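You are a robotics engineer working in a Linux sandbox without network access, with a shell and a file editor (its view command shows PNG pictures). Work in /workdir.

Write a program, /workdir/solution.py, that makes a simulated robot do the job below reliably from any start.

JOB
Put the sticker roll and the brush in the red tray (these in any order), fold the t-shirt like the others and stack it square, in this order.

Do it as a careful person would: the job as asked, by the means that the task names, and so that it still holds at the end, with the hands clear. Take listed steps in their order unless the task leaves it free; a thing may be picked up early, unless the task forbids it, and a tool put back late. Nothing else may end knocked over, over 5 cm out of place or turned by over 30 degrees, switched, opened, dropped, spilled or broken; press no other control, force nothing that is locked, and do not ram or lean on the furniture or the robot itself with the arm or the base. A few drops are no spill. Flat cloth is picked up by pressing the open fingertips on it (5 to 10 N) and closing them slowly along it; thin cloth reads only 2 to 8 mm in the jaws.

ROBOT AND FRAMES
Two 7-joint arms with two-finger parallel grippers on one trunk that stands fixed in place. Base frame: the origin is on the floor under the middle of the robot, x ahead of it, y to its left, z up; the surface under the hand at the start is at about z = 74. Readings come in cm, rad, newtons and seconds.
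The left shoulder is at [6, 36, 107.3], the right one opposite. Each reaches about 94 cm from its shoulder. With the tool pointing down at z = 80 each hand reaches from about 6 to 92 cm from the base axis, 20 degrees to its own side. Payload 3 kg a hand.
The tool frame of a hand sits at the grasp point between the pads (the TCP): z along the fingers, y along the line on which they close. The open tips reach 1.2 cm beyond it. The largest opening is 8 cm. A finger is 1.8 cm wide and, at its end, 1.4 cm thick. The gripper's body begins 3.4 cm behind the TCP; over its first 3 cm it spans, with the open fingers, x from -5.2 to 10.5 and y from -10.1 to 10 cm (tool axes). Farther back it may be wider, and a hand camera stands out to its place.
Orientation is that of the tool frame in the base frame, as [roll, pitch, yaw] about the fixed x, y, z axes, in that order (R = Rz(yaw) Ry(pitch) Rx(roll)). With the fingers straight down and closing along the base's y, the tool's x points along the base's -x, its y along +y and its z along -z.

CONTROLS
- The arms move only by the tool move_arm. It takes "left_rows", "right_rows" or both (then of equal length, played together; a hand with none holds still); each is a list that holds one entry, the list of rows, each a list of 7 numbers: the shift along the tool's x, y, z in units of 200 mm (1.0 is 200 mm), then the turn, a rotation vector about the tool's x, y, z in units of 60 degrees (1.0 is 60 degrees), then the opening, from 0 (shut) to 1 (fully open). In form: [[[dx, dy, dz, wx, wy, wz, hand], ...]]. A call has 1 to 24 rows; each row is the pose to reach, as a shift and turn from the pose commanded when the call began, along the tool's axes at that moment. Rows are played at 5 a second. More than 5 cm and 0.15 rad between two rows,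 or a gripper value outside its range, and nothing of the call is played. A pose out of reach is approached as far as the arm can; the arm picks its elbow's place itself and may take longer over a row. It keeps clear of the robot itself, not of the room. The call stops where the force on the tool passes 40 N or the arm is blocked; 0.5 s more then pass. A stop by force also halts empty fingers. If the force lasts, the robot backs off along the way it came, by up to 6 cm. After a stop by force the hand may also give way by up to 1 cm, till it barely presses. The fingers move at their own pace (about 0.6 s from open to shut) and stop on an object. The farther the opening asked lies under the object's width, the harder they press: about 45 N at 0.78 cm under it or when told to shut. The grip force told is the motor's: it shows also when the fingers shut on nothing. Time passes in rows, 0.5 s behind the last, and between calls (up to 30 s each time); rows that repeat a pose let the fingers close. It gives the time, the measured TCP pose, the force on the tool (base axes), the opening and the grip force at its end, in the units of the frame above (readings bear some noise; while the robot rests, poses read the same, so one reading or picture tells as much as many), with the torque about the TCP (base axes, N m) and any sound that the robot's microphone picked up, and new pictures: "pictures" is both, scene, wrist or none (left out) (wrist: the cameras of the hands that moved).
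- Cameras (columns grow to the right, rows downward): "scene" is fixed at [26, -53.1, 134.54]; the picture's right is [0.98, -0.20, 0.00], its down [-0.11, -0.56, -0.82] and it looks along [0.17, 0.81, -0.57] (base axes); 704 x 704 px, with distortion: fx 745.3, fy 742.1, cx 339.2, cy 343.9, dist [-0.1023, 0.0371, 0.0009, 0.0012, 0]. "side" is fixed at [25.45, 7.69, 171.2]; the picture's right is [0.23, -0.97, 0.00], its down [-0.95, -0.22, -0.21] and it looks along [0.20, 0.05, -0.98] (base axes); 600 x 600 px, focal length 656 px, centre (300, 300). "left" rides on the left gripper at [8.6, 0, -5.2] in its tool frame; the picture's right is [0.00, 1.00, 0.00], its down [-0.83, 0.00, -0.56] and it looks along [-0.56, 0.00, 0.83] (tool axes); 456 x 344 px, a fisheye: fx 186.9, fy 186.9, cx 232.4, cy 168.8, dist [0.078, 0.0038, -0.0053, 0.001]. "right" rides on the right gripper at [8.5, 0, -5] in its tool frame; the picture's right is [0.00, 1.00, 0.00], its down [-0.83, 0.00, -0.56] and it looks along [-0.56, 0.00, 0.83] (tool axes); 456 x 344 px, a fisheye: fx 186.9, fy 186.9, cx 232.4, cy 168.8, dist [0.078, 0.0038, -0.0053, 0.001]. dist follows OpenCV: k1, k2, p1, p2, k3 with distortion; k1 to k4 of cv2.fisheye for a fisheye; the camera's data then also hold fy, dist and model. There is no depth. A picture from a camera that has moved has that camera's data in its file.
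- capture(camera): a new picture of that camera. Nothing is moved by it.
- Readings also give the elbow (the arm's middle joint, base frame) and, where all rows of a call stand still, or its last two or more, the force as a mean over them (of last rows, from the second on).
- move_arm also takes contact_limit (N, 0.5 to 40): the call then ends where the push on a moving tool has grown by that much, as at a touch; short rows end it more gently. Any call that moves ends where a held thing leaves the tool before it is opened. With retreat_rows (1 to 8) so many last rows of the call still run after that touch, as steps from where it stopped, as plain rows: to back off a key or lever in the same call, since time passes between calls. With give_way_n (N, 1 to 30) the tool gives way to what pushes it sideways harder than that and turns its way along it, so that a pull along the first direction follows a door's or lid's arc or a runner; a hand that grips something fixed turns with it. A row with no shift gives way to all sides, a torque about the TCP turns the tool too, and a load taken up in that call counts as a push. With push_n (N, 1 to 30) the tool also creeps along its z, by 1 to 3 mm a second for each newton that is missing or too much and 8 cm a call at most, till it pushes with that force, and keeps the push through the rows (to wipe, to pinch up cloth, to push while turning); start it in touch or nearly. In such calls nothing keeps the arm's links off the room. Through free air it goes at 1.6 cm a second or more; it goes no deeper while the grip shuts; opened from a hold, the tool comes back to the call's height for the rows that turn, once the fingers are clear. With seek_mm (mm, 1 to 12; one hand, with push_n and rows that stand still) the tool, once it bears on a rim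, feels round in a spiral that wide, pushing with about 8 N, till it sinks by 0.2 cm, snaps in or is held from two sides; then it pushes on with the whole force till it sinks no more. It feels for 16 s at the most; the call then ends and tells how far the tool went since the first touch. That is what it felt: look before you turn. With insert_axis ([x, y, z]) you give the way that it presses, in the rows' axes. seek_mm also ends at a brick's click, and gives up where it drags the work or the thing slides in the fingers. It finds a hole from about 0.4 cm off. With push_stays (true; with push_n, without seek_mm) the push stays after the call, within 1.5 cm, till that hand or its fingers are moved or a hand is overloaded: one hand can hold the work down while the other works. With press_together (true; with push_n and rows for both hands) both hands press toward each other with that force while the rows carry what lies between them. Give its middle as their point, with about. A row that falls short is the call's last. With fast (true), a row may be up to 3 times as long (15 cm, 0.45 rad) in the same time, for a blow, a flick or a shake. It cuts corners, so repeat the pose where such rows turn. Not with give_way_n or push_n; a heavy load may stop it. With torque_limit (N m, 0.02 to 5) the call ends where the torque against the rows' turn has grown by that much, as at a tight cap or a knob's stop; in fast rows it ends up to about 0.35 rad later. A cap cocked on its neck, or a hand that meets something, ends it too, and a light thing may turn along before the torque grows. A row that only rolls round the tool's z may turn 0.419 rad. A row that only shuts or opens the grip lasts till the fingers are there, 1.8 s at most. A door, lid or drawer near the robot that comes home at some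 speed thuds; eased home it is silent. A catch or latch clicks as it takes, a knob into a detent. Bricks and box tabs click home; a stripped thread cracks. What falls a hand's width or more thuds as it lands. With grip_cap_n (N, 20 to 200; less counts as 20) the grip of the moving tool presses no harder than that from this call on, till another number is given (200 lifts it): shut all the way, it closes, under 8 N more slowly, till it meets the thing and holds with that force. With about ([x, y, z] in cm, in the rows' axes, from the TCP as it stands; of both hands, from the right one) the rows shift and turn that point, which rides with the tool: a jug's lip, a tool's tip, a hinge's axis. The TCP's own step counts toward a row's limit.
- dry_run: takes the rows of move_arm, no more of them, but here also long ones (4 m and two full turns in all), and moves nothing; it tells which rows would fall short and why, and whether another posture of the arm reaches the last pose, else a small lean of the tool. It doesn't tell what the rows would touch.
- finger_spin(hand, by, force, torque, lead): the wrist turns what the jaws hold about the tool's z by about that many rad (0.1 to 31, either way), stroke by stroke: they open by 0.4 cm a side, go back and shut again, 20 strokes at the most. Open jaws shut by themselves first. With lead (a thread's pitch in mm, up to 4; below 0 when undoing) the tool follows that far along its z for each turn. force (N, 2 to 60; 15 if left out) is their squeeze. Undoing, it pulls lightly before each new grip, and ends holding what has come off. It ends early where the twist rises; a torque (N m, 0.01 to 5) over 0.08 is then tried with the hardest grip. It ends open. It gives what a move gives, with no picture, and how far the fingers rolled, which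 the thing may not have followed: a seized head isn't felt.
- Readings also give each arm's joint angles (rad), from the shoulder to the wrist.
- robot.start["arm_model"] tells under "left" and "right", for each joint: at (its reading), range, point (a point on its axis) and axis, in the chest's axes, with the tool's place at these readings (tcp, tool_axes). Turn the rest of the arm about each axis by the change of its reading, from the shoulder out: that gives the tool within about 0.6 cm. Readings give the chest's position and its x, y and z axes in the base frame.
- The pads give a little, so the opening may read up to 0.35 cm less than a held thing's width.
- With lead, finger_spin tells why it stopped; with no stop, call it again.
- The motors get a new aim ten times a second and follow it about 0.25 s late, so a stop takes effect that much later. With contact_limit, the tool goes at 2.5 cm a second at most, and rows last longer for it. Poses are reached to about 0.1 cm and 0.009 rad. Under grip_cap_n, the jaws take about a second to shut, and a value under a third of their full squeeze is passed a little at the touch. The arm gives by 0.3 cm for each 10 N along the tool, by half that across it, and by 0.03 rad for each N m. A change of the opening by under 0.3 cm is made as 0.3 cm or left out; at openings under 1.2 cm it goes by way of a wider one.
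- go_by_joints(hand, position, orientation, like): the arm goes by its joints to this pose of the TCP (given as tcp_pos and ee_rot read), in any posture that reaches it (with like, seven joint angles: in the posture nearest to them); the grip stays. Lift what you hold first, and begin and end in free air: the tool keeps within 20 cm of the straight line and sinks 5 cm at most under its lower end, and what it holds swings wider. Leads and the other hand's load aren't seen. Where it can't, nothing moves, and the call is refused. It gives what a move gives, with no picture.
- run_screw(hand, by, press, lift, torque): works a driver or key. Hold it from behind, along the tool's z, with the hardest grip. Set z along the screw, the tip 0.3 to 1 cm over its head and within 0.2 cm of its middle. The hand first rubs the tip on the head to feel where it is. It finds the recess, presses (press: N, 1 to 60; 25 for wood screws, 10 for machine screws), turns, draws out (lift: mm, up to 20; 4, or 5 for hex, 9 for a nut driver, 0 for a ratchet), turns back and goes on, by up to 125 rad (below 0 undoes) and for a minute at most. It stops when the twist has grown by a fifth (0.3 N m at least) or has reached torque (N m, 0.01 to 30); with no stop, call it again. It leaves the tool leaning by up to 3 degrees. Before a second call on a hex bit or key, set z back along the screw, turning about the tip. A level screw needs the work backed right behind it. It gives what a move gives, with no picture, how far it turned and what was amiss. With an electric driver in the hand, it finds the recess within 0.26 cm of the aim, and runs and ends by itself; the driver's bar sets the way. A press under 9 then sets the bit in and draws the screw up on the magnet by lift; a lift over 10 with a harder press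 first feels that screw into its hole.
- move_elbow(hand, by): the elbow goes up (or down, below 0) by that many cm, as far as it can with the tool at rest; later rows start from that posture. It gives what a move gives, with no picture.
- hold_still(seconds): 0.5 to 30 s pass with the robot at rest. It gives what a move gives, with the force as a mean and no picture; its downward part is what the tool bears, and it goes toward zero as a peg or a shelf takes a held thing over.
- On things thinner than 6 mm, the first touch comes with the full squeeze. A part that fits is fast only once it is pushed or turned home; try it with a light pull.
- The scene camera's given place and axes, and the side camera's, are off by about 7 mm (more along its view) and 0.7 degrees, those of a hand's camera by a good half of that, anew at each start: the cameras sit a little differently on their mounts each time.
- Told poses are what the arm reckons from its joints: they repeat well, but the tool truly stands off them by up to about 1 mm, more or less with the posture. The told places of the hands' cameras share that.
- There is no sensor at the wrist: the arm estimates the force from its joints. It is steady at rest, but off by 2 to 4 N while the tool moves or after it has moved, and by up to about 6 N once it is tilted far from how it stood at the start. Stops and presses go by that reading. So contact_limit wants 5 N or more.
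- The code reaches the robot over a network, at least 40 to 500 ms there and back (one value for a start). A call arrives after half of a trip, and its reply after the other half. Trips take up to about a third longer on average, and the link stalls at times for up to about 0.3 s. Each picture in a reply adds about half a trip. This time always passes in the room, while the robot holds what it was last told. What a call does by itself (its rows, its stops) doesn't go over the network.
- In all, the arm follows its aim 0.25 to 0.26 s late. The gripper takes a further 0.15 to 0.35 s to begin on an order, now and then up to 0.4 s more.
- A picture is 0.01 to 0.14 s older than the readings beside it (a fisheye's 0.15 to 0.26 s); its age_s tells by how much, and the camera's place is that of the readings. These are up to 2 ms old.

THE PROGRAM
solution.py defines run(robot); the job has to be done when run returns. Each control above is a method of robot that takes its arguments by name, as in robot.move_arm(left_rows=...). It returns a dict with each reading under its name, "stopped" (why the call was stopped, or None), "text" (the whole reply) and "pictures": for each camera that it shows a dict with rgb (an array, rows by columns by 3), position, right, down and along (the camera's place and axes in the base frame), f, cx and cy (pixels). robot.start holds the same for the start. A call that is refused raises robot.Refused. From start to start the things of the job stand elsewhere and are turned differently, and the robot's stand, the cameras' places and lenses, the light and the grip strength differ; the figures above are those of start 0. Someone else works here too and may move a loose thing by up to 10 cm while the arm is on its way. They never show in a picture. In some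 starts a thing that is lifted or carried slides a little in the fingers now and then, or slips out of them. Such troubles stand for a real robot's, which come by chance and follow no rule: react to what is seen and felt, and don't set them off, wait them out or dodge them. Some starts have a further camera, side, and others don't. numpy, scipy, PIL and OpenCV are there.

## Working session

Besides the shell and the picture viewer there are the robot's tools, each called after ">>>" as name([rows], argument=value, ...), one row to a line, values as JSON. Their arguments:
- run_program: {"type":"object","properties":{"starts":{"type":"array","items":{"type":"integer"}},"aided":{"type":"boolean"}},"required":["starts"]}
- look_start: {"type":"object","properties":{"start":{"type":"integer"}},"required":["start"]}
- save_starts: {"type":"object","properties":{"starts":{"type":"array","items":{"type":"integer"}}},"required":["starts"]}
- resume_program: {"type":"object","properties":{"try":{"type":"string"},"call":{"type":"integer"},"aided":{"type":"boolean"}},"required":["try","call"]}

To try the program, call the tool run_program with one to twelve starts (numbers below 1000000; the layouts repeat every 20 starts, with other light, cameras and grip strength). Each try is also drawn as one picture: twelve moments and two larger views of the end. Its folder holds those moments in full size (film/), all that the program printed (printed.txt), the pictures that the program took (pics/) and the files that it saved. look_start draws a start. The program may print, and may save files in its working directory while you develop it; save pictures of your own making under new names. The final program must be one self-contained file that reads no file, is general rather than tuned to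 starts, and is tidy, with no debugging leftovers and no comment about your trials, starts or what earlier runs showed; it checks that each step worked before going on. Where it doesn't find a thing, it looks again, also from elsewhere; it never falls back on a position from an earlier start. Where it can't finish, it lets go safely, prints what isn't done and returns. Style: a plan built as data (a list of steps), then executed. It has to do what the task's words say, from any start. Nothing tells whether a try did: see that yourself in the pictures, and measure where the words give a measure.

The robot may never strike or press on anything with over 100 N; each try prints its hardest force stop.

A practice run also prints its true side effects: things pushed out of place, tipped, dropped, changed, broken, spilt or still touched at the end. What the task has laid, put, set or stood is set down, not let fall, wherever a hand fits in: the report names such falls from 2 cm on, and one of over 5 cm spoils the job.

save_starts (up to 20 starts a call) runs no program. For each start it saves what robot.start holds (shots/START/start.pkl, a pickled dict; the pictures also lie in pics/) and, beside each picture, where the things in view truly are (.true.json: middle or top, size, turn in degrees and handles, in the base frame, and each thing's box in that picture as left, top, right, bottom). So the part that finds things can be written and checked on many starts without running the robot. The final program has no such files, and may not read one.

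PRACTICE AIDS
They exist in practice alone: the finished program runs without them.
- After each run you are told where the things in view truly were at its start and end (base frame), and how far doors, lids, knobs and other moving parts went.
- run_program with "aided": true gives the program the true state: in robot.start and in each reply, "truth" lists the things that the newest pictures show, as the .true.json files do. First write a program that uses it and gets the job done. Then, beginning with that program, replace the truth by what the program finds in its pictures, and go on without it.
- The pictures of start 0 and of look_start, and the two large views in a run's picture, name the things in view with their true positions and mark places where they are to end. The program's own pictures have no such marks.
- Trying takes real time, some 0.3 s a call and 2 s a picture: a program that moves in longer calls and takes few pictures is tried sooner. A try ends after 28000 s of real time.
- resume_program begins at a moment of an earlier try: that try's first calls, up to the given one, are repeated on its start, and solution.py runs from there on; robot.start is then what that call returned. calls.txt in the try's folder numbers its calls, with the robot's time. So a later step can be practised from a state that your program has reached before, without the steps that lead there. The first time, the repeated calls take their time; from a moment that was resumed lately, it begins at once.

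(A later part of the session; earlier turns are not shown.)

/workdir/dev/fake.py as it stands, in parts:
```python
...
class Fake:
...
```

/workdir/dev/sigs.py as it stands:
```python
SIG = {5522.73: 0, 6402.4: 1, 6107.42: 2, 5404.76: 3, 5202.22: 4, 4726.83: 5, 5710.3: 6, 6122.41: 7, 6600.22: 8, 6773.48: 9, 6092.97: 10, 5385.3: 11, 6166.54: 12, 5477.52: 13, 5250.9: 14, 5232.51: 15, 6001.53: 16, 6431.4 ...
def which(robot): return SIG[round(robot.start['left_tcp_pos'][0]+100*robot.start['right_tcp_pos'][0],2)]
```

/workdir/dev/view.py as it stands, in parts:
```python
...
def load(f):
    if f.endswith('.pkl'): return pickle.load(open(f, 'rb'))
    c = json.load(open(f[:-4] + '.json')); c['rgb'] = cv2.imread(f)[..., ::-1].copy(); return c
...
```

```bash
cd /workdir; ls dev; wc -l dev/*.py; cat dev/base.py dev/vis.py
```

```text
base.py
cloth.py
e1.py
e2.py
e3.py
e4.py
e4b.py
e5.py
e6.py
e7.py
fake.py
kin.py
multi.py
sig.py
sigs.py
view.py
vis.py
  100 dev/base.py
  113 dev/cloth.py
   15 dev/e1.py
   22 dev/e2.py
   35 dev/e3.py
   12 dev/e4.py
    5 dev/e4b.py
   22 dev/e5.py
   13 dev/e6.py
   39 dev/e7.py
   23 dev/fake.py
   23 dev/kin.py
   18 dev/multi.py
    3 dev/sig.py
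    2 dev/sigs.py
   36 dev/view.py
   70 dev/vis.py
  551 total
import numpy as np, cv2, pickle
from scipy.spatial.transform import Rotation as Rot, Slerp

HANDS = ("left", "right")
DOWN = np.diag([-1.0, 1.0, -1.0])

def rz(deg): return Rot.from_euler("z", deg, degrees=True).as_matrix()
def ry(deg): return Rot.from_euler("y", deg, degrees=True).as_matrix()
def rx(deg): return Rot.from_euler("x", deg, degrees=True).as_matrix()
def tool(yaw=0.0, pitch=0.0, roll=0.0):
    return rz(yaw) @ ry(pitch) @ rx(roll) @ DOWN

class Arms:
    def __init__(s, robot):
        s.r = robot; s.last = dict(robot.start); s.n = 0
        s.open = {h: min(1.0, robot.start[h + "_gripper_width"] / 8) for h in HANDS}
        for h in HANDS:
            if robot.start[h + "_gripper_force"] > 5: s.open[h] = 0.0
    def pos(s, h): return np.array(s.last[h + "_tcp_pos"], float)
    def rot(s, h): return Rot.from_euler("xyz", s.last[h + "_ee_rot"]).as_matrix()
    def note(s, r):
        s.last.update(r); return r
    def show(s, tag=""):
        r = s.last
        print(tag, "t=%.1f" % r["time_s"], "STOP " + str(r["stopped"]) if r["stopped"] else "", *["| %s %s F%s w%.2f g%.0f" % (h[0], r[h + "_tcp_pos"], r[h + "_contact_force"], r[h + "_gripper_width"], r[h + "_gripper_force"]) for h in HANDS])
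    def move(s, step=4.0, turn=0.13, hold=0, **kw):
        """kw: left/right = list of (pos, R, opening); None keeps"""
        ways = {h: kw.pop(h) for h in HANDS if h in kw}
        ways = {h: (w if isinstance(w, list) else [w]) for h, w in ways.items()}
        cur = {h: (s.pos(h), s.rot(h), s.open[h]) for h in ways}
        seq = {h: [] for h in ways}
        for i in range(max(len(w) for w in ways.values())):
            nxt = {}; n = 1
            for h, w in ways.items():
                t = tuple(w[min(i, len(w) - 1)]) + (None, None)
                nxt[h] = tuple(c if v is None else v for c, v in zip(cur[h], (None if t[0] is None else np.array(t[0], float), t[1], t[2])))
                n = max(n, np.linalg.norm(nxt[h][0] - cur[h][0]) / step, Rot.from_matrix(cur[h][1].T @ nxt[h][1]).magnitude() / turn)
            n = int(np.ceil(n - 1e-6))
            for h in ways:
                a, b = cur[h], nxt[h]; rv = Rot.from_matrix(a[1].T @ b[1]).as_rotvec()
                for k in range(1, n + 1):
                    f = k / n
                    seq[h].append((a[0] + f * (b[0] - a[0]), a[1] @ Rot.from_rotvec(f * rv).as_matrix(), a[2] + f * (b[2] - a[2])))
            cur = nxt
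        for h in ways: seq[h] += [seq[h][-1]] * hold
        N = len(next(iter(seq.values()))); k = 0
        while k < N:
            rows = {}; m = 24
            for h in ways:
                p0, R0 = s.pos(h), s.rot(h)
                rows[h] = [[*(R0.T @ (p - p0) / 20), *(Rot.from_matrix(R0.T @ R).as_rotvec() / (np.pi / 3)), float(np.clip(o, 0, 1))] for p, R, o in seq[h][k:k + 24]]
                for j, (p, R, o) in enumerate(seq[h][k:k + 24]):
                    if Rot.from_matrix(R0.T @ R).magnitude() > 2.8: m = min(m, j); break
            r = s.note(s.r.move_arm(**{h + "_rows": [[[float(v) for v in row] for row in rows[h][:m]]] for h in ways}, **kw))
            for h in ways: s.open[h] = rows[h][:m][-1][6]
            k += m
            miss = max(np.linalg.norm(s.pos(h) - seq[h][k - 1][0]) for h in ways)
            if r["stopped"] or miss > 1.0:
                print("SHORT", r["time_s"], r["stopped"], round(miss, 1), [(h, s.pos(h).round(1).tolist(), seq[h][k - 1][0].round(1).tolist()) for h in ways], r["text"].split("\n")[0][:200])
                if k < N and miss < 3.0 and not r["stopped"]: continue
                break
        return r
    def snap(s, cam, name=None):
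        r = s.r.capture(camera=cam); p = r["pictures"][cam]
        if name: pickle.dump(p, open(name + ".pkl", "wb"))
        return p

def project(cam, pts):
    d = np.asarray(pts, float) - np.asarray(cam["position"])
    x, y, z = d @ np.asarray(cam["right"]), d @ np.asarray(cam["down"]), d @ np.asarray(cam["along"])
    k = cam.get("dist", np.zeros(5))
    if cam.get("model") == "fisheye":
        r = np.hypot(x, y) + 1e-9; t = np.arctan2(r, z); t2 = t * t
        g = t * (1 + t2 * (k[0] + t2 * (k[1] + t2 * (k[2] + t2 * k[3])))) / r
        a, b, ok = x * g, y * g, t < 1.12
    else:
        zz = np.maximum(z, 1e-3); a, b = x / zz, y / zz; r2 = a * a + b * b; ok = (z > 0) & (r2 < 0.8)
        g = 1 + r2 * (k[0] + r2 * (k[1] + r2 * k[4]))
        a, b = a * g + 2 * k[2] * a * b + k[3] * (r2 + 2 * a * a), b * g + k[2] * (r2 + 2 * b * b) + 2 * k[3] * a * b
    return cam["cx"] + cam["f"] * a, cam["cy"] + cam.get("fy", cam["f"]) * b, ok

def pinch(A, spots, opening=3.0, push=7, z=74.0, rows=10):
    """spots: hand -> (xy, R)"""
    o = opening / 8
    A.move(**{h: ((*p, z + 5), R, o) for h, (p, R) in spots.items()}); A.show("over")
    A.move(step=1.0, **{h: ((*p, z + 1.7), R, o) for h, (p, R) in spots.items()}); A.show("near")
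    A.note(A.r.move_arm(**{h + "_rows": [[[0, 0, 0, 0, 0, 0, o]] * 8] for h in spots}, push_n=push)); A.show("pressed")
    A.note(A.r.move_arm(**{h + "_rows": [[[0, 0, 0, 0, 0, 0, max(0, o * (1 - k / rows))] for k in range(1, rows + 4)]] for h in spots}, push_n=push)); A.show("shut")
    for h in spots: A.open[h] = 0

def pinch2(A, spots, push=7, z=74.0, thick=0.3, rows=7):
    """spots: hand -> (centre xy, R, opening cm, shift xy while closing)"""
    A.move(**{h: [((*p, z + 5), R, o / 8), ((*p, z + 2.6 + thick), R, o / 8), ((*p, z + 1.7 + thick), R, o / 8), ((*p, z + 1.3 + thick), R, o / 8)] for h, (p, R, o, s) in spots.items()}); A.show("near")
    A.note(A.r.move_arm(**{h + "_rows": [[[0, 0, 0, 0, 0, 0, o / 8]] * 4] for h, (p, R, o, s) in spots.items()}, push_n=push)); A.show("pressed")
    kw = {}
    for h, (p, R, o, s) in spots.items():
        d = R.T @ np.array([*s, 0.0]) / 20
        kw[h + "_rows"] = [[[*map(float, d * min(1, max(0, k - 1) / rows)), 0, 0, 0, max(0, o / 8 * (1 - k / rows))] for k in range(1, rows + 3)]]
    A.note(A.r.move_arm(**kw, push_n=push)); A.show("shut")
    for h in spots: A.open[h] = 0

TABLE = 74.0
PPC = 6.0

def unit(deg): return np.array([np.cos(np.radians(deg)), np.sin(np.radians(deg))])

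class Frame:
    def __init__(s, origin, deg):
        s.origin, s.deg = np.array(origin, float), float(deg); s.M = np.array([unit(deg), unit(deg + 90)])
    def local(s, p): return (np.asarray(p, float)[..., :2] - s.origin) @ s.M.T
    def world(s, q): return s.origin + np.asarray(q, float) @ s.M

class TopView:
    def __init__(s, cam, z, reach=48):
        s.corner = np.asarray(cam["position"][:2]) - reach
        g = np.arange(0, 2 * reach, 1 / PPC)
        X, Y = np.meshgrid(s.corner[0] + g, s.corner[1] + g)
        u, v, ok = project(cam, np.stack([X, Y, np.full_like(X, z)], -1))
        h, w = cam["rgb"].shape[:2]
        s.seen = ok & (u > 1) & (u < w - 2) & (v > 1) & (v < h - 2)
        im = cv2.remap(cv2.GaussianBlur(cam["rgb"].astype("f4"), (0, 0), 0.6), u.astype("f4"), v.astype("f4"), cv2.INTER_LINEAR)
        grey = s.seen & (np.ptp(im, axis=2) < 0.3 * im.max(2)) & (im.max(2) > 70) & (v < 0.62 * h)
        s.rgb = im / np.median(im[grey], axis=0)
        s.xy = np.stack([X, Y], -1)
    def teal(s):
        r, c = s.rgb[..., 0], s.rgb[..., 1:].min(2)
        core = cv2.morphologyEx((s.seen & ((c - r) > 0.14 * (c + r) + 0.01)).astype("u1"), cv2.MORPH_OPEN, np.ones((3, 3)))
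        r = np.ascontiguousarray(r); near = np.ones((11, 11))
        darker = r < 0.4 * cv2.erode(r, near) + 0.6 * cv2.dilate(r, near)
        return (core > 0) | (darker & (cv2.dilate(core, np.ones((5, 5))) > 0) & s.seen)
    def blobs(s, mask, least):
        mask = cv2.morphologyEx(mask.astype("u1"), cv2.MORPH_OPEN, np.ones((3, 3)))
        cs = cv2.findContours(mask, cv2.RETR_EXTERNAL, cv2.CHAIN_APPROX_NONE)[0]
        cs = sorted((c for c in cs if cv2.contourArea(c) > least * PPC ** 2), key=cv2.contourArea, reverse=True)
        return [s.corner + c[:, 0] / PPC for c in cs]

def area(p): return cv2.contourArea(p.astype("f4"))
def middle(p):
    m = cv2.moments(p.astype("f4")); return np.array([m["m10"], m["m01"]]) / m["m00"]

def cloth_near(cam, xy, z=TABLE + 0.5):
    view = TopView(cam, z)
    return min(view.blobs(view.teal(), 250), key=lambda p: np.linalg.norm(middle(p) - xy))

def hem_frame(p):
    hull = cv2.convexHull(p.astype("f4")); hull = cv2.approxPolyDP(hull, 0.5, True)[:, 0].astype(float)
    e = np.roll(hull, -1, 0) - hull; mid = hull + e / 2
    inward = np.stack([-e[:, 1], e[:, 0]], 1); inward *= np.sign(np.sum(inward * (middle(p) - mid), 1))[:, None]
    i = np.argmax(inward[:, 0]); f = Frame(mid[i], np.degrees(np.arctan2(inward[i, 1], inward[i, 0])))
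    for _ in range(2):
        q = f.local(p); fits = [np.polyfit(*q[(q[:, 0] > 4) & (q[:, 0] < 24) & (sg * q[:, 1] > 4)].T, 1) for sg in (1, -1)]
        slope, off = np.mean(fits, 0); half = (np.polyval(fits[0], 6) - np.polyval(fits[1], 6)) / 2
        u0 = np.median(q[(q[:, 0] < 4) & (abs(q[:, 1] - off) < half - 1.5), 0])
        f = Frame(f.world([u0, off]), f.deg + np.degrees(np.arctan(slope)))
    return f, half

def sleeve(q, sg, half):
    s = q[sg * q[:, 1] > half + 1.5] * [1, sg]
    if len(s) < 20: return None
    return s[np.argmax(s @ unit(-150 + 360 + 0 * 0) * 0 + s @ np.array([-0.87, 0.3]))], s[np.argmax(s @ np.array([0.2, 1.0]))]

def find_pile(cam, away):
    view = TopView(cam, TABLE + 3.5)
    p = min((p for p in view.blobs(view.teal(), 250)), key=lambda p: np.linalg.norm(middle(p) - away))
    c, size, ang = cv2.minAreaRect(p.astype("f4"))
    inside = np.zeros(view.seen.shape, "u1"); cv2.fillPoly(inside, [np.round((p - view.corner) * PPC).astype("i4")], 1)
    ink = view.xy[(cv2.erode(inside, np.ones((9, 9))) > 0) & ~view.teal()].mean(0)
    deg = max((ang + 90 * k for k in range(-2, 3)), key=lambda a: unit(a) @ (np.array(c) - ink))
    f = Frame(c, (deg + 180) % 360 - 180)
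    return f, np.ptp(f.local(p), axis=0)
```

```bash
cd /workdir; cat dev/cloth.py dev/e7.py dev/fake.py dev/multi.py
```

```text
SHOULDER = {"left": np.array([6.0, 36.0]), "right": np.array([6.0, -36.0])}
def leaned(h, xy, R):
    d = np.asarray(xy[:2]) - SHOULDER[h]; r = np.linalg.norm(d)
    ang = np.clip((r - 75.5) * 3.0, 0, 25)
    ax = np.array([d[1], -d[0], 0]) / r
    y = R[:, 1]; c = ax @ y
    if abs(c) > 0.5: ax, ang = y * np.sign(c), min(30, ang / abs(c))
    return Rot.from_rotvec(np.radians(ang) * ax).as_matrix() @ R
def at(h, xy, z, R, o):
    R = leaned(h, xy, R)
    return (np.array([*xy, z]) - 1.2 * R[:, 2], R, o / 8)
def eye(xy, z, yaw=0, pitch=28):
    R = tool(yaw, pitch); return (np.array([*xy, z]) - R @ [8.5, 0, -5], R, 1)

def pinch3(A, spots, push=7, thick=0.3, rows=7, z=TABLE, lift=5):
    """spots: hand -> (xy, R, opening cm, shift xy while closing)"""
    A.move(**{h: [at(h, p, z + thick + dz, R, o) for dz in (lift + 5, lift, 1.6, 0.7, 0.3)] for h, (p, R, o, s) in spots.items()})
    A.note(A.r.move_arm(**{h + "_rows": [[[0, 0, 0, 0, 0, 0, o / 8]] * 5] for h, (p, R, o, s) in spots.items()}, push_n=push))
    kw = {}
    for h, (p, R, o, s) in spots.items():
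        d = A.rot(h).T @ np.array([*s, 0.0]) / 20
        kw[h + "_rows"] = [[[*map(float, d * min(1, max(0, k - 1) / rows)), 0, 0, 0, max(0, o / 8 * (1 - k / rows))] for k in range(1, rows + 3)]]
    A.note(A.r.move_arm(**kw, push_n=push))
    if len(spots) == 1: print("pinch", A.last["right_tcp_pos"][2], A.last["right_gripper_width"])
    for h in spots: A.open[h] = 0

def look(A, xy, name, z=118, **kw):
    A.move(right=eye(xy, z), **kw); return A.snap("right", name)

def side_fold(A, f, half, q, sg, line, P, shift=0.0, ahead=0.0, bed=0.0, tag=""):
    low, tip = sleeve(q, sg, half); e = (tip - low) / np.linalg.norm(tip - low); n = np.array([-e[1], e[0]])
    op, inset = P.get("op", 2.6), P.get("inset", 1.7)
    g = {"right": (low + P.get("t", .55) * (tip - low) - inset * n, n, bed), "left": (np.array([2.6, half - inset]), np.array([0, 1.0]), 0)}
    m = np.array([1, sg]); yaw = lambda nn: sg * np.degrees(np.arctan2(-nn[0], nn[1]))
    pinch3(A, {h: (f.world(p * m), tool(f.deg + yaw(nn)), op, (-nn * m * op / 2) @ f.M) for h, (p, nn, b) in g.items()})
    ways = {}; off = {}
    for h, (p, nn, b) in g.items():
        p = p - nn * op / 2; r = p[1] - line; w = []
        if shift > 0:
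            for k in np.linspace(0, 1, 5)[1:]: w.append(at(h, f.world((p + [k * ahead, k * (shift - 1.0)]) * m), TABLE + 0.3 + min(3.6, 7 * k), tool(f.deg + yaw(nn)), 0))
        for a in range(60 if shift > 0 else 15, 181, 15):
            k = a / 180
            w.append(at(h, f.world(np.array([p[0] + ahead, shift + line + r * np.cos(np.radians(a))]) * m), TABLE + 0.3 + P.get("k", 0.85) * r * np.sin(np.radians(a)) + (P.get("rel", 1.4) + b) * k, tool(f.deg + yaw(nn) * (1 - 2 * k)), 0))
        ways[h] = w
        d = np.array([*((nn * [1, -1] * m) @ f.M), 0]); up = np.array([0, 0, 1.0]); s = P.get("sweep", 4)
        off[h] = [(w[-1][0] + d * s / 2 + up * P.get("rise", .3), None, None), (w[-1][0] + s * d + up * P.get("rise", .3) * 2, None, None), (w[-1][0] + (s + 1) * d + 8 * up, None, None)]
    A.move(step=3, **ways); print("held", A.last["left_gripper_width"], A.last["right_gripper_width"], A.last["stopped"] or "")
    A.move(left=(None, None, 0.4), right=(None, None, 0.4))
    A.move(step=2.5, **off)

def half_fold(A, f, half, q, P):
    length = q[:, 0].max(); op = P.get("hop", 3.0); u = P.get("hu", 2.0); v = half - 2.4
    R = {"left": tool(f.deg - 90), "right": tool(f.deg + 90)}; V = {"left": v, "right": -v}
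    tilt = rz(f.deg) @ ry(-P.get("htilt", 0)) @ rz(-f.deg)
    A.move(**{h: at(h, f.world([u, V[h]]), 88, R[h], op) for h in HANDS})
    pinch3(A, {h: (f.world([u, V[h]]), tilt @ R[h], op, op / 2 * f.M[0]) for h in HANDS}, thick=0.7)
    pass
    ua = 6 + np.sqrt(max(31 ** 2 - (f.origin[1] - v + 36) ** 2, 22 ** 2)) - f.origin[0]
    H = np.clip((f.origin[0] + 37.5 - P["xc"] - (u + op / 2 - ua) + 9.3) / 0.93, 12, 29)
    A.move(step=3, **{h: [at(h, f.world([u + op / 2 + (ua - u - op / 2) * k, V[h]]), TABLE + 0.6 + H * k, R[h], 0) for k in (0.1, 1)] for h in HANDS}, hold=1)
    cam = A.snap("right", "c2_o")
    view = TopView(cam, TABLE + 0.4, 60); pts = f.local(view.xy[cv2.erode(view.teal().astype("u1"), np.ones((3, 3))) > 0]); pts = pts[(abs(pts[:, 1]) < 8) & (pts[:, 0] < length + 2)]
    end = pts[:, 0].max() + 0.15; print("dragged", round(length - end, 1), "H", round(H, 1), "ua", round(ua, 1), A.last["left_gripper_width"], A.last["right_gripper_width"])
    land = end - P.get("short", 0.7) - P.get("stub", 2.2); fold = end - length / 2; r = land - fold
    path = [(fold - 4, min(H, 0.95 * r))] + [(fold + r * np.sin(np.radians(a)), 2.0 * a / 90 + 0.9 * r * np.cos(np.radians(a)) ** 1.3) for a in (15, 30, 45, 60, 70, 80, 86, 89.99)]
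    A.move(step=3, **{h: [at(h, f.world([a, V[h]]), TABLE + z, R[h], 0) for a, z in path] for h in HANDS})
    pass
    A.move(left=(None, None, 0.45), right=(None, None, 0.45))
    d = np.array([*f.M[0], 0])
    A.move(step=2.5, **{h: [(A.pos(h) + 1.5 * d + [0, 0, 0.6], None, None), (A.pos(h) + 3 * d + [0, 0, 2], None, None), (A.pos(h) + [0, 0, 10], None, None)] for h in HANDS})
    return f.world([end - length / 4, 0])

def carry(A, p, pile, deg, P):
    from scipy.interpolate import CubicSpline
    c, size, ang = cv2.minAreaRect(p.astype("f4")); ang = (ang - deg + 45) % 90 - 45 + deg
    f = Frame(c, ang); q = f.local(p); L, Wd = np.ptp(q, axis=0); print("pack", np.round(c, 1), round(ang, 1), round(L, 1), round(Wd, 1))
    mode = P.get("mode", "F"); op = P.get("top", 6.5); ins = P.get("tin", 2.6); top = TABLE + 4.1
    if mode == "S": f = Frame(c, ang - 90); q = f.local(p); L, Wd = Wd, L; out = Frame(pile.origin, pile.deg + 90); yaw0, yaw1 = ang, pile.deg
    else: out = pile; yaw0, yaw1 = ang + 90, pile.deg - 90
    along = P.get("along")
    if along: yaw0, yaw1 = yaw0 + 90, yaw1 + 90
    edge = np.median(q[(abs(q[:, 1]) < 3) & (q[:, 0] < 0), 0])
    R = tool(yaw0); tilt = rz(f.deg) @ ry(-P.get("ttilt", 0)) @ rz(-f.deg)
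    xy = f.world([edge + ins, 0]); sh = P.get("sh", 1.0) * op / 2
    A.move(right=at("right", xy, 90, R, op))
    pinch3(A, {"right": (xy, tilt @ R, op, sh * f.M[0])}, thick=0.9, push=P.get("tpush", 8), rows=10)
    u0 = edge + ins + sh; Lh = L - ins - (0 if along else op / 2); tgt = -L / 2 + P.get("tstub", 0.6) + (0 if along else op / 2) + max(ins, 0) * P.get("ks", 0.7); R2 = tool(yaw1)
    H = P.get("roll")
    if H is None:
        path = [at("right", f.world([u0 + Lh * k, 0]), TABLE + 1 + z, R, 0) for k, z in ((0.03, 4), (0.15, 0.5 * Lh), (0.45, 0.85 * Lh), (0.9, Lh + 2), (0.9, Lh + 11))]
        A.move(step=3, right=path, hold=1); A.snap("left", "e2l"); A.snap("right", "e2r")
        over = P.get("over", 2.5); Lv = L - 3
        start = out.world([tgt + Lh + over, 0]); here = A.pos("right")[:2]
        A.move(step=3, turn=0.14, right=[at("right", here + (start - here) * k, top + Lv + 4, tool(yaw0 + (yaw1 - yaw0) * k), 0) for k in np.linspace(0, 1, 7)[1:]], hold=2)
        prof = P.get("prof", ((0, 1.05), (.15, .93), (.3, .82), (.45, .68), (.6, .52), (.72, .37), (.83, .22), (.92, .09), (1, 0)))
        lean = lambda k: rz(out.deg) @ ry(-P.get("lean", 0) * k) @ rz(-out.deg)
        path = [at("right", out.world([tgt + (Lh + over) * (1 - k), 0]), top + 1.8 + z * Lv, lean(min(1, 2 * k)) @ R2, 0) for k, z in prof]
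        A.move(step=2.5, right=path[:5]); A.snap("right", "e4r")
        A.move(step=2, right=path[5:])
    else:
        if mode == "S": pts = [f.world([u0, 0]), f.world([u0 + 20, 0]), out.world([8, 0]), out.world([tgt, 0])]
        else: pts = [f.world([u0, 0]), f.world([u0 + 18, 0]), f.world([u0 + 32, -7]), (f.world([u0 + 38, -20]) + out.world([24, 14])) / 2, out.world([17, -2.5]), out.world([4, -1.5]), out.world([tgt, 0])]
        pts = np.array(pts); t = np.r_[0, np.cumsum(np.linalg.norm(np.diff(pts, axis=0), axis=1))]; cs = CubicSpline(t, pts, bc_type=((1, f.M[0]), (1, -out.M[0])))
        ts = np.linspace(0, t[-1], int(t[-1] / 2))[1:]; d = cs(ts, 1); head = np.degrees(np.unwrap(np.arctan2(d[:, 1], d[:, 0]))); head -= head[0]
        zs = np.minimum(TABLE + 1 + H * np.sin(np.minimum(ts / 12, 1) * np.pi / 2) ** 0.7, top + 1.8 + (t[-1] - ts) * 1.0)
        path = [at("right", cs(a), z, tool(yaw0 + b), 0) for a, z, b in zip(ts, zs, head)]
        n = len(path); A.move(step=3, turn=0.14, right=path[:n // 3]); A.snap("right", "e2r"); A.snap("left", "e2l")
        A.move(step=3, turn=0.14, right=path[n // 3:-8]); A.snap("right", "e4r")
        A.move(step=3, turn=0.14, right=path[-8:])
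    print("laid", A.last["right_gripper_width"], A.last["right_contact_force"])
    A.move(right=(None, None, 0.7)); d = np.array([*(-out.M[0]), 0])
    A.move(step=2.5, right=[(A.pos("right") + 1.5 * d + [0, 0, 0.6], None, None), (A.pos("right") + 2.5 * d + [0, 0, 3], None, None), (A.pos("right") + 2 * d + [0, 0, 14], None, None)])
LOW = ((0, 1.0), (.12, .8), (.25, .6), (.4, .45), (.55, .35), (.7, .27), (.83, .2), (.92, .09), (1, 0))
VAR = {1: dict(top=8, tin=3.8, sh=0, t2=.7),
       4: dict(t2=.7, k=.95),
       5: dict(top=8, tin=6, t2=.8),
       6: dict(tin=1.2, ttilt=6, t2=.65, sweep=3),
       15: dict(over=9, prof=LOW, t2=.55, bed=0),
       14: dict(top=8, tin=3.4, lean=15, t2=.65, bed=1.6),
       18: dict(mode="S", roll=12, top=7, t2=.7, bed=0.4),
       8: dict(mode="S", roll=17, top=7, t2=.65, k=.75),
       10: dict(mode="S", top=7, t2=.7, inset=2.4),
       0: dict(mode="U", roll=12, t2=.45),
       3: dict(mode="U", roll=17, t2=.7, op=2.0),
       16: dict(along=True, top=5, tin=1.6, sh=0, t2=.7, sweep=6, rise=.2)}
def run(robot):
    A = Arms(robot); P = VAR[which(robot)]
    cam = look(A, (48, -55), "0_p", 115); pile, size = find_pile(cam, (48, -60))
    cam = look(A, pile.origin, "0_p", 112); pile, size = find_pile(cam, pile.origin)
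    if which(robot) in (1, 4):
        for uv in ((0, 0), (-9, 0), (8, 7)):
            A.move(right=[at("right", pile.world(uv), z, tool(0), 0) for z in (84, 79.5)], step=3)
            A.note(robot.move_arm(right_rows=[[[0] * 7] * 10], push_n=6)); print("pile top", uv, A.pos("right")[2] - 1.2)
            A.move(right=(A.pos("right") + [0, 0, 5],))
    cam = look(A, (60, -16), "a0_o", 120); p = cloth_near(cam, (55, -16)); f, half = hem_frame(p)
    way = unit(70)
    s = next((s for s in np.arange(0, 12, .5) if (f.origin + s * way)[1] > -14.5 and np.linalg.norm(f.world([2, -8]) + s * way - SHOULDER["right"]) > 30.5), 12)
    if 0 < s < 4: s = 4
    ahead, shift = s * way
    if f.origin[0] > 32: ahead = 0
    side_fold(A, f, half, f.local(p), 1, 11.0, P, shift=shift, ahead=ahead)
    c = f.world([29 + ahead, shift]); park = at("left", f.world([8, 22 + shift]), 92, tool(0), 8)
    cam = look(A, c, "a1_o", 116, left=park); p = cloth_near(cam, c); f2, h2 = hem_frame(p)
    f0 = f; f = Frame(f2.world([0, half - h2]), f2.deg); print("one", round(ahead, 1), round(shift, 1), f0.local(f.origin).round(1), round(f2.deg, 1), round(2 * h2 - half, 1))
    side_fold(A, f, half, f.local(p), -1, 20.8 - (2 * h2 - half) + 0.3, dict(P, t=P["t2"]), bed=P.get("bed", 0.9))
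    cam = look(A, c, "a2_o", 116, left=at("left", f.world([8, 16]), 92, tool(-60), 8)); p = cloth_near(cam, c); f, half = hem_frame(p); print("two", f.origin.round(1), round(f.deg, 1), round(2 * half, 1))
    P["xc"] = {"S": pile.world([0, 30])[0], "U": 0}.get(P.get("mode"), 52)
    c = half_fold(A, f, half, f.local(p), P)
    cam = look(A, c + [3, 0], "d_o", 110, left=((c[0] + 5, c[1] + 26, 90), tool(-90, -60), 1)); p = cloth_near(cam, c, TABLE + 1.2)
    carry(A, p, pile, f.deg, P)
    look(A, pile.origin + [2, 0], "f_p", 108)
"""Kinematic stand-in that replays saved pictures: catches crashes and refused rows before a real try."""
import sys, pickle, numpy as np, os
from scipy.spatial.transform import Rotation as Rot
class Fake:
    class Refused(Exception): pass
    def __init__(s, start, pics):
        s.start = pickle.load(open(f'/workdir/shots/{start}/start.pkl', 'rb')); s.st = dict(s.start); s.pics = pics; s.k = 0
    def move_arm(s, **kw):
        n = set()
        for h in ('left', 'right'):
            if h + '_rows' not in kw: continue
            rows = np.array(kw[h + '_rows'][0]); assert 1 <= len(rows) <= 24; n.add(len(rows))
            full = np.vstack([np.zeros(7), rows])
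            assert np.linalg.norm(np.diff(full[:, :3], axis=0), axis=1).max() * 20 <= 5, 'step'
            r = Rot.from_rotvec(full[:, 3:6] * np.pi / 3); assert (r[:-1].inv() * r[1:]).magnitude().max() <= 0.15, 'turn'
            R = Rot.from_euler('xyz', s.st[h + '_ee_rot'])
            s.st[h + '_tcp_pos'] = list(np.round(np.array(s.st[h + '_tcp_pos']) + R.apply(rows[-1, :3] * 20), 2))
            s.st[h + '_ee_rot'] = list((R * r[-1]).as_euler('xyz')); s.st[h + '_gripper_width'] = max(0.35, rows[-1, 6] * 8)
        assert len(n) == 1
        s.st['time_s'] += n.pop() / 5 + 0.8
        return dict(s.st)
    def capture(s, camera):
        return dict(s.st, pictures={camera: s.pics(camera, s)})
import sys; sys.path.insert(0,'/workdir/dev')
from view import *
# multi.py n_last cols h pattern [box]
runs = sorted(glob.glob('/workdir/runs/*'))[-int(sys.argv[1]):] if sys.argv[1].isdigit() and len(sys.argv[1])<3 else [glob.glob('/workdir/runs/'+r+'*')[0] for r in sys.argv[1].split(',')]
ims=[];names=[]
for run in runs:
    s=int(run.split('start')[1].split('_')[0])%20
    T=[o for f in glob.glob(f'/workdir/shots/{s}/pics/*.true.json') for o in json.load(open(f))['things'] if o['name']=='teal t-shirt'][0]
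    X0,Y0=T['corners'][0][0],T['centre'][1]
    b=eval(sys.argv[5]) if len(sys.argv)>5 else (-4,54,-30,30)
    for f in sorted(sum([glob.glob(run+'/'+p+'.pkl') for p in sys.argv[4].split(',')],[])):
        c=load(f); n=os.path.basename(f)[:-4]
        if '_o' in n: ims.append(ortho(c,(X0+b[0],X0+b[1],Y0+b[2],Y0+b[3])))
        elif '_p' in n:
            p=np.array(c['position']); ims.append(ortho(c,(p[0]-22,p[0]+22,p[1]-22,p[1]+22),z=78.5))
        else: ims.append(np.clip(255*(c['rgb']/255.)**.75,0,255).astype('u1'))
        names.append(os.path.basename(run)[:3]+' '+n)
sheet(ims,'/workdir/v/a.jpg',int(sys.argv[2]),int(sys.argv[3]),names)
```

```bash
cd /workdir; sed -i 's/rows = {}; m = 24/rows = {}; m = min(24, N - k)/' dev/base.py; cat dev/base.py dev/vis.py dev/cloth.py dev/sigs.py dev/e7.py > solution.py
mkdir -p /tmp/w; cd /tmp/w; cat > chk.py <<'E'
import sys, pickle, glob; sys.path.insert(0,'/workdir/dev')
from fake import Fake
src=open('/workdir/solution.py').read()
g={}; exec(src,g)
run=glob.glob('/workdir/runs/006_start2*')[0]
def snap(s,cam,name=None):
    try: return pickle.load(open(f'{run}/{name}.pkl','rb'))
    except Exception: return None
g['Arms'].snap=snap
for k in g['VAR']:
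    g['which']=lambda r:k
    print('==',k); f=Fake(2,None); g['run'](f); print('time',f.st['time_s'])
E
python3 chk.py 2>&1 | tail -60
```

```text
== 18
held 0.35 0.35 
one 0 8.5 [-0.4  8.2] -2.0 11.8
held 0.35 0.35 
two [ 33.5 -13.5] -2.1 21.0
dragged 23.9 H 23.2 ua -0.0 0.35 0.35
pack [ 46.5 -14.1] -0.0 24.2 21.7
pinch 76.4 0.35
laid 0.35 [0.0, 0.0, 0.0]
time 88.8
== 8
held 0.35 0.35 
one 0 8.5 [-0.4  8.2] -2.0 11.8
held 0.35 0.35 
two [ 33.5 -13.5] -2.1 21.0
dragged 23.9 H 23.2 ua -0.0 0.35 0.35
pack [ 46.5 -14.1] -0.0 24.2 21.7
pinch 76.4 0.35
laid 0.35 [0.0, 0.0, 0.0]
time 89.0
== 10
held 0.35 0.35 
one 0 8.5 [-0.4  8.2] -2.0 11.8
held 0.35 0.35 
two [ 33.5 -13.5] -2.1 21.0
dragged 23.9 H 23.2 ua -0.0 0.35 0.35
pack [ 46.5 -14.1] -0.0 24.2 21.7
pinch 76.4 0.35
laid 0.35 [0.0, 0.0, 0.0]
time 91.59999999999998
== 0
held 0.35 0.35 
one 0 8.5 [-0.4  8.2] -2.0 11.8
held 0.35 0.35 
two [ 33.5 -13.5] -2.1 21.0
dragged 23.9 H 29.0 ua -0.0 0.35 0.35
pack [ 46.5 -14.1] -0.0 24.2 21.7
pinch 76.4 0.35
laid 0.35 [0.0, 0.0, 0.0]
time 98.6
== 3
held 0.35 0.35 
one 0 8.5 [-0.4  8.2] -2.0 11.8
held 0.35 0.35 
two [ 33.5 -13.5] -2.1 21.0
dragged 23.9 H 29.0 ua -0.0 0.35 0.35
pack [ 46.5 -14.1] -0.0 24.2 21.7
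pinch 76.4 0.35
laid 0.35 [0.0, 0.0, 0.0]
time 100.0
== 16
held 0.35 0.35 
one 0 8.5 [-0.4  8.2] -2.0 11.8
held 0.35 0.35 
two [ 33.5 -13.5] -2.1 21.0
dragged 23.9 H 26.6 ua -0.0 0.35 0.35
pack [ 46.5 -14.1] -0.0 24.2 21.7
pinch 76.4 0.35
laid 0.35 [0.0, 0.0, 0.0]
time 103.2
```

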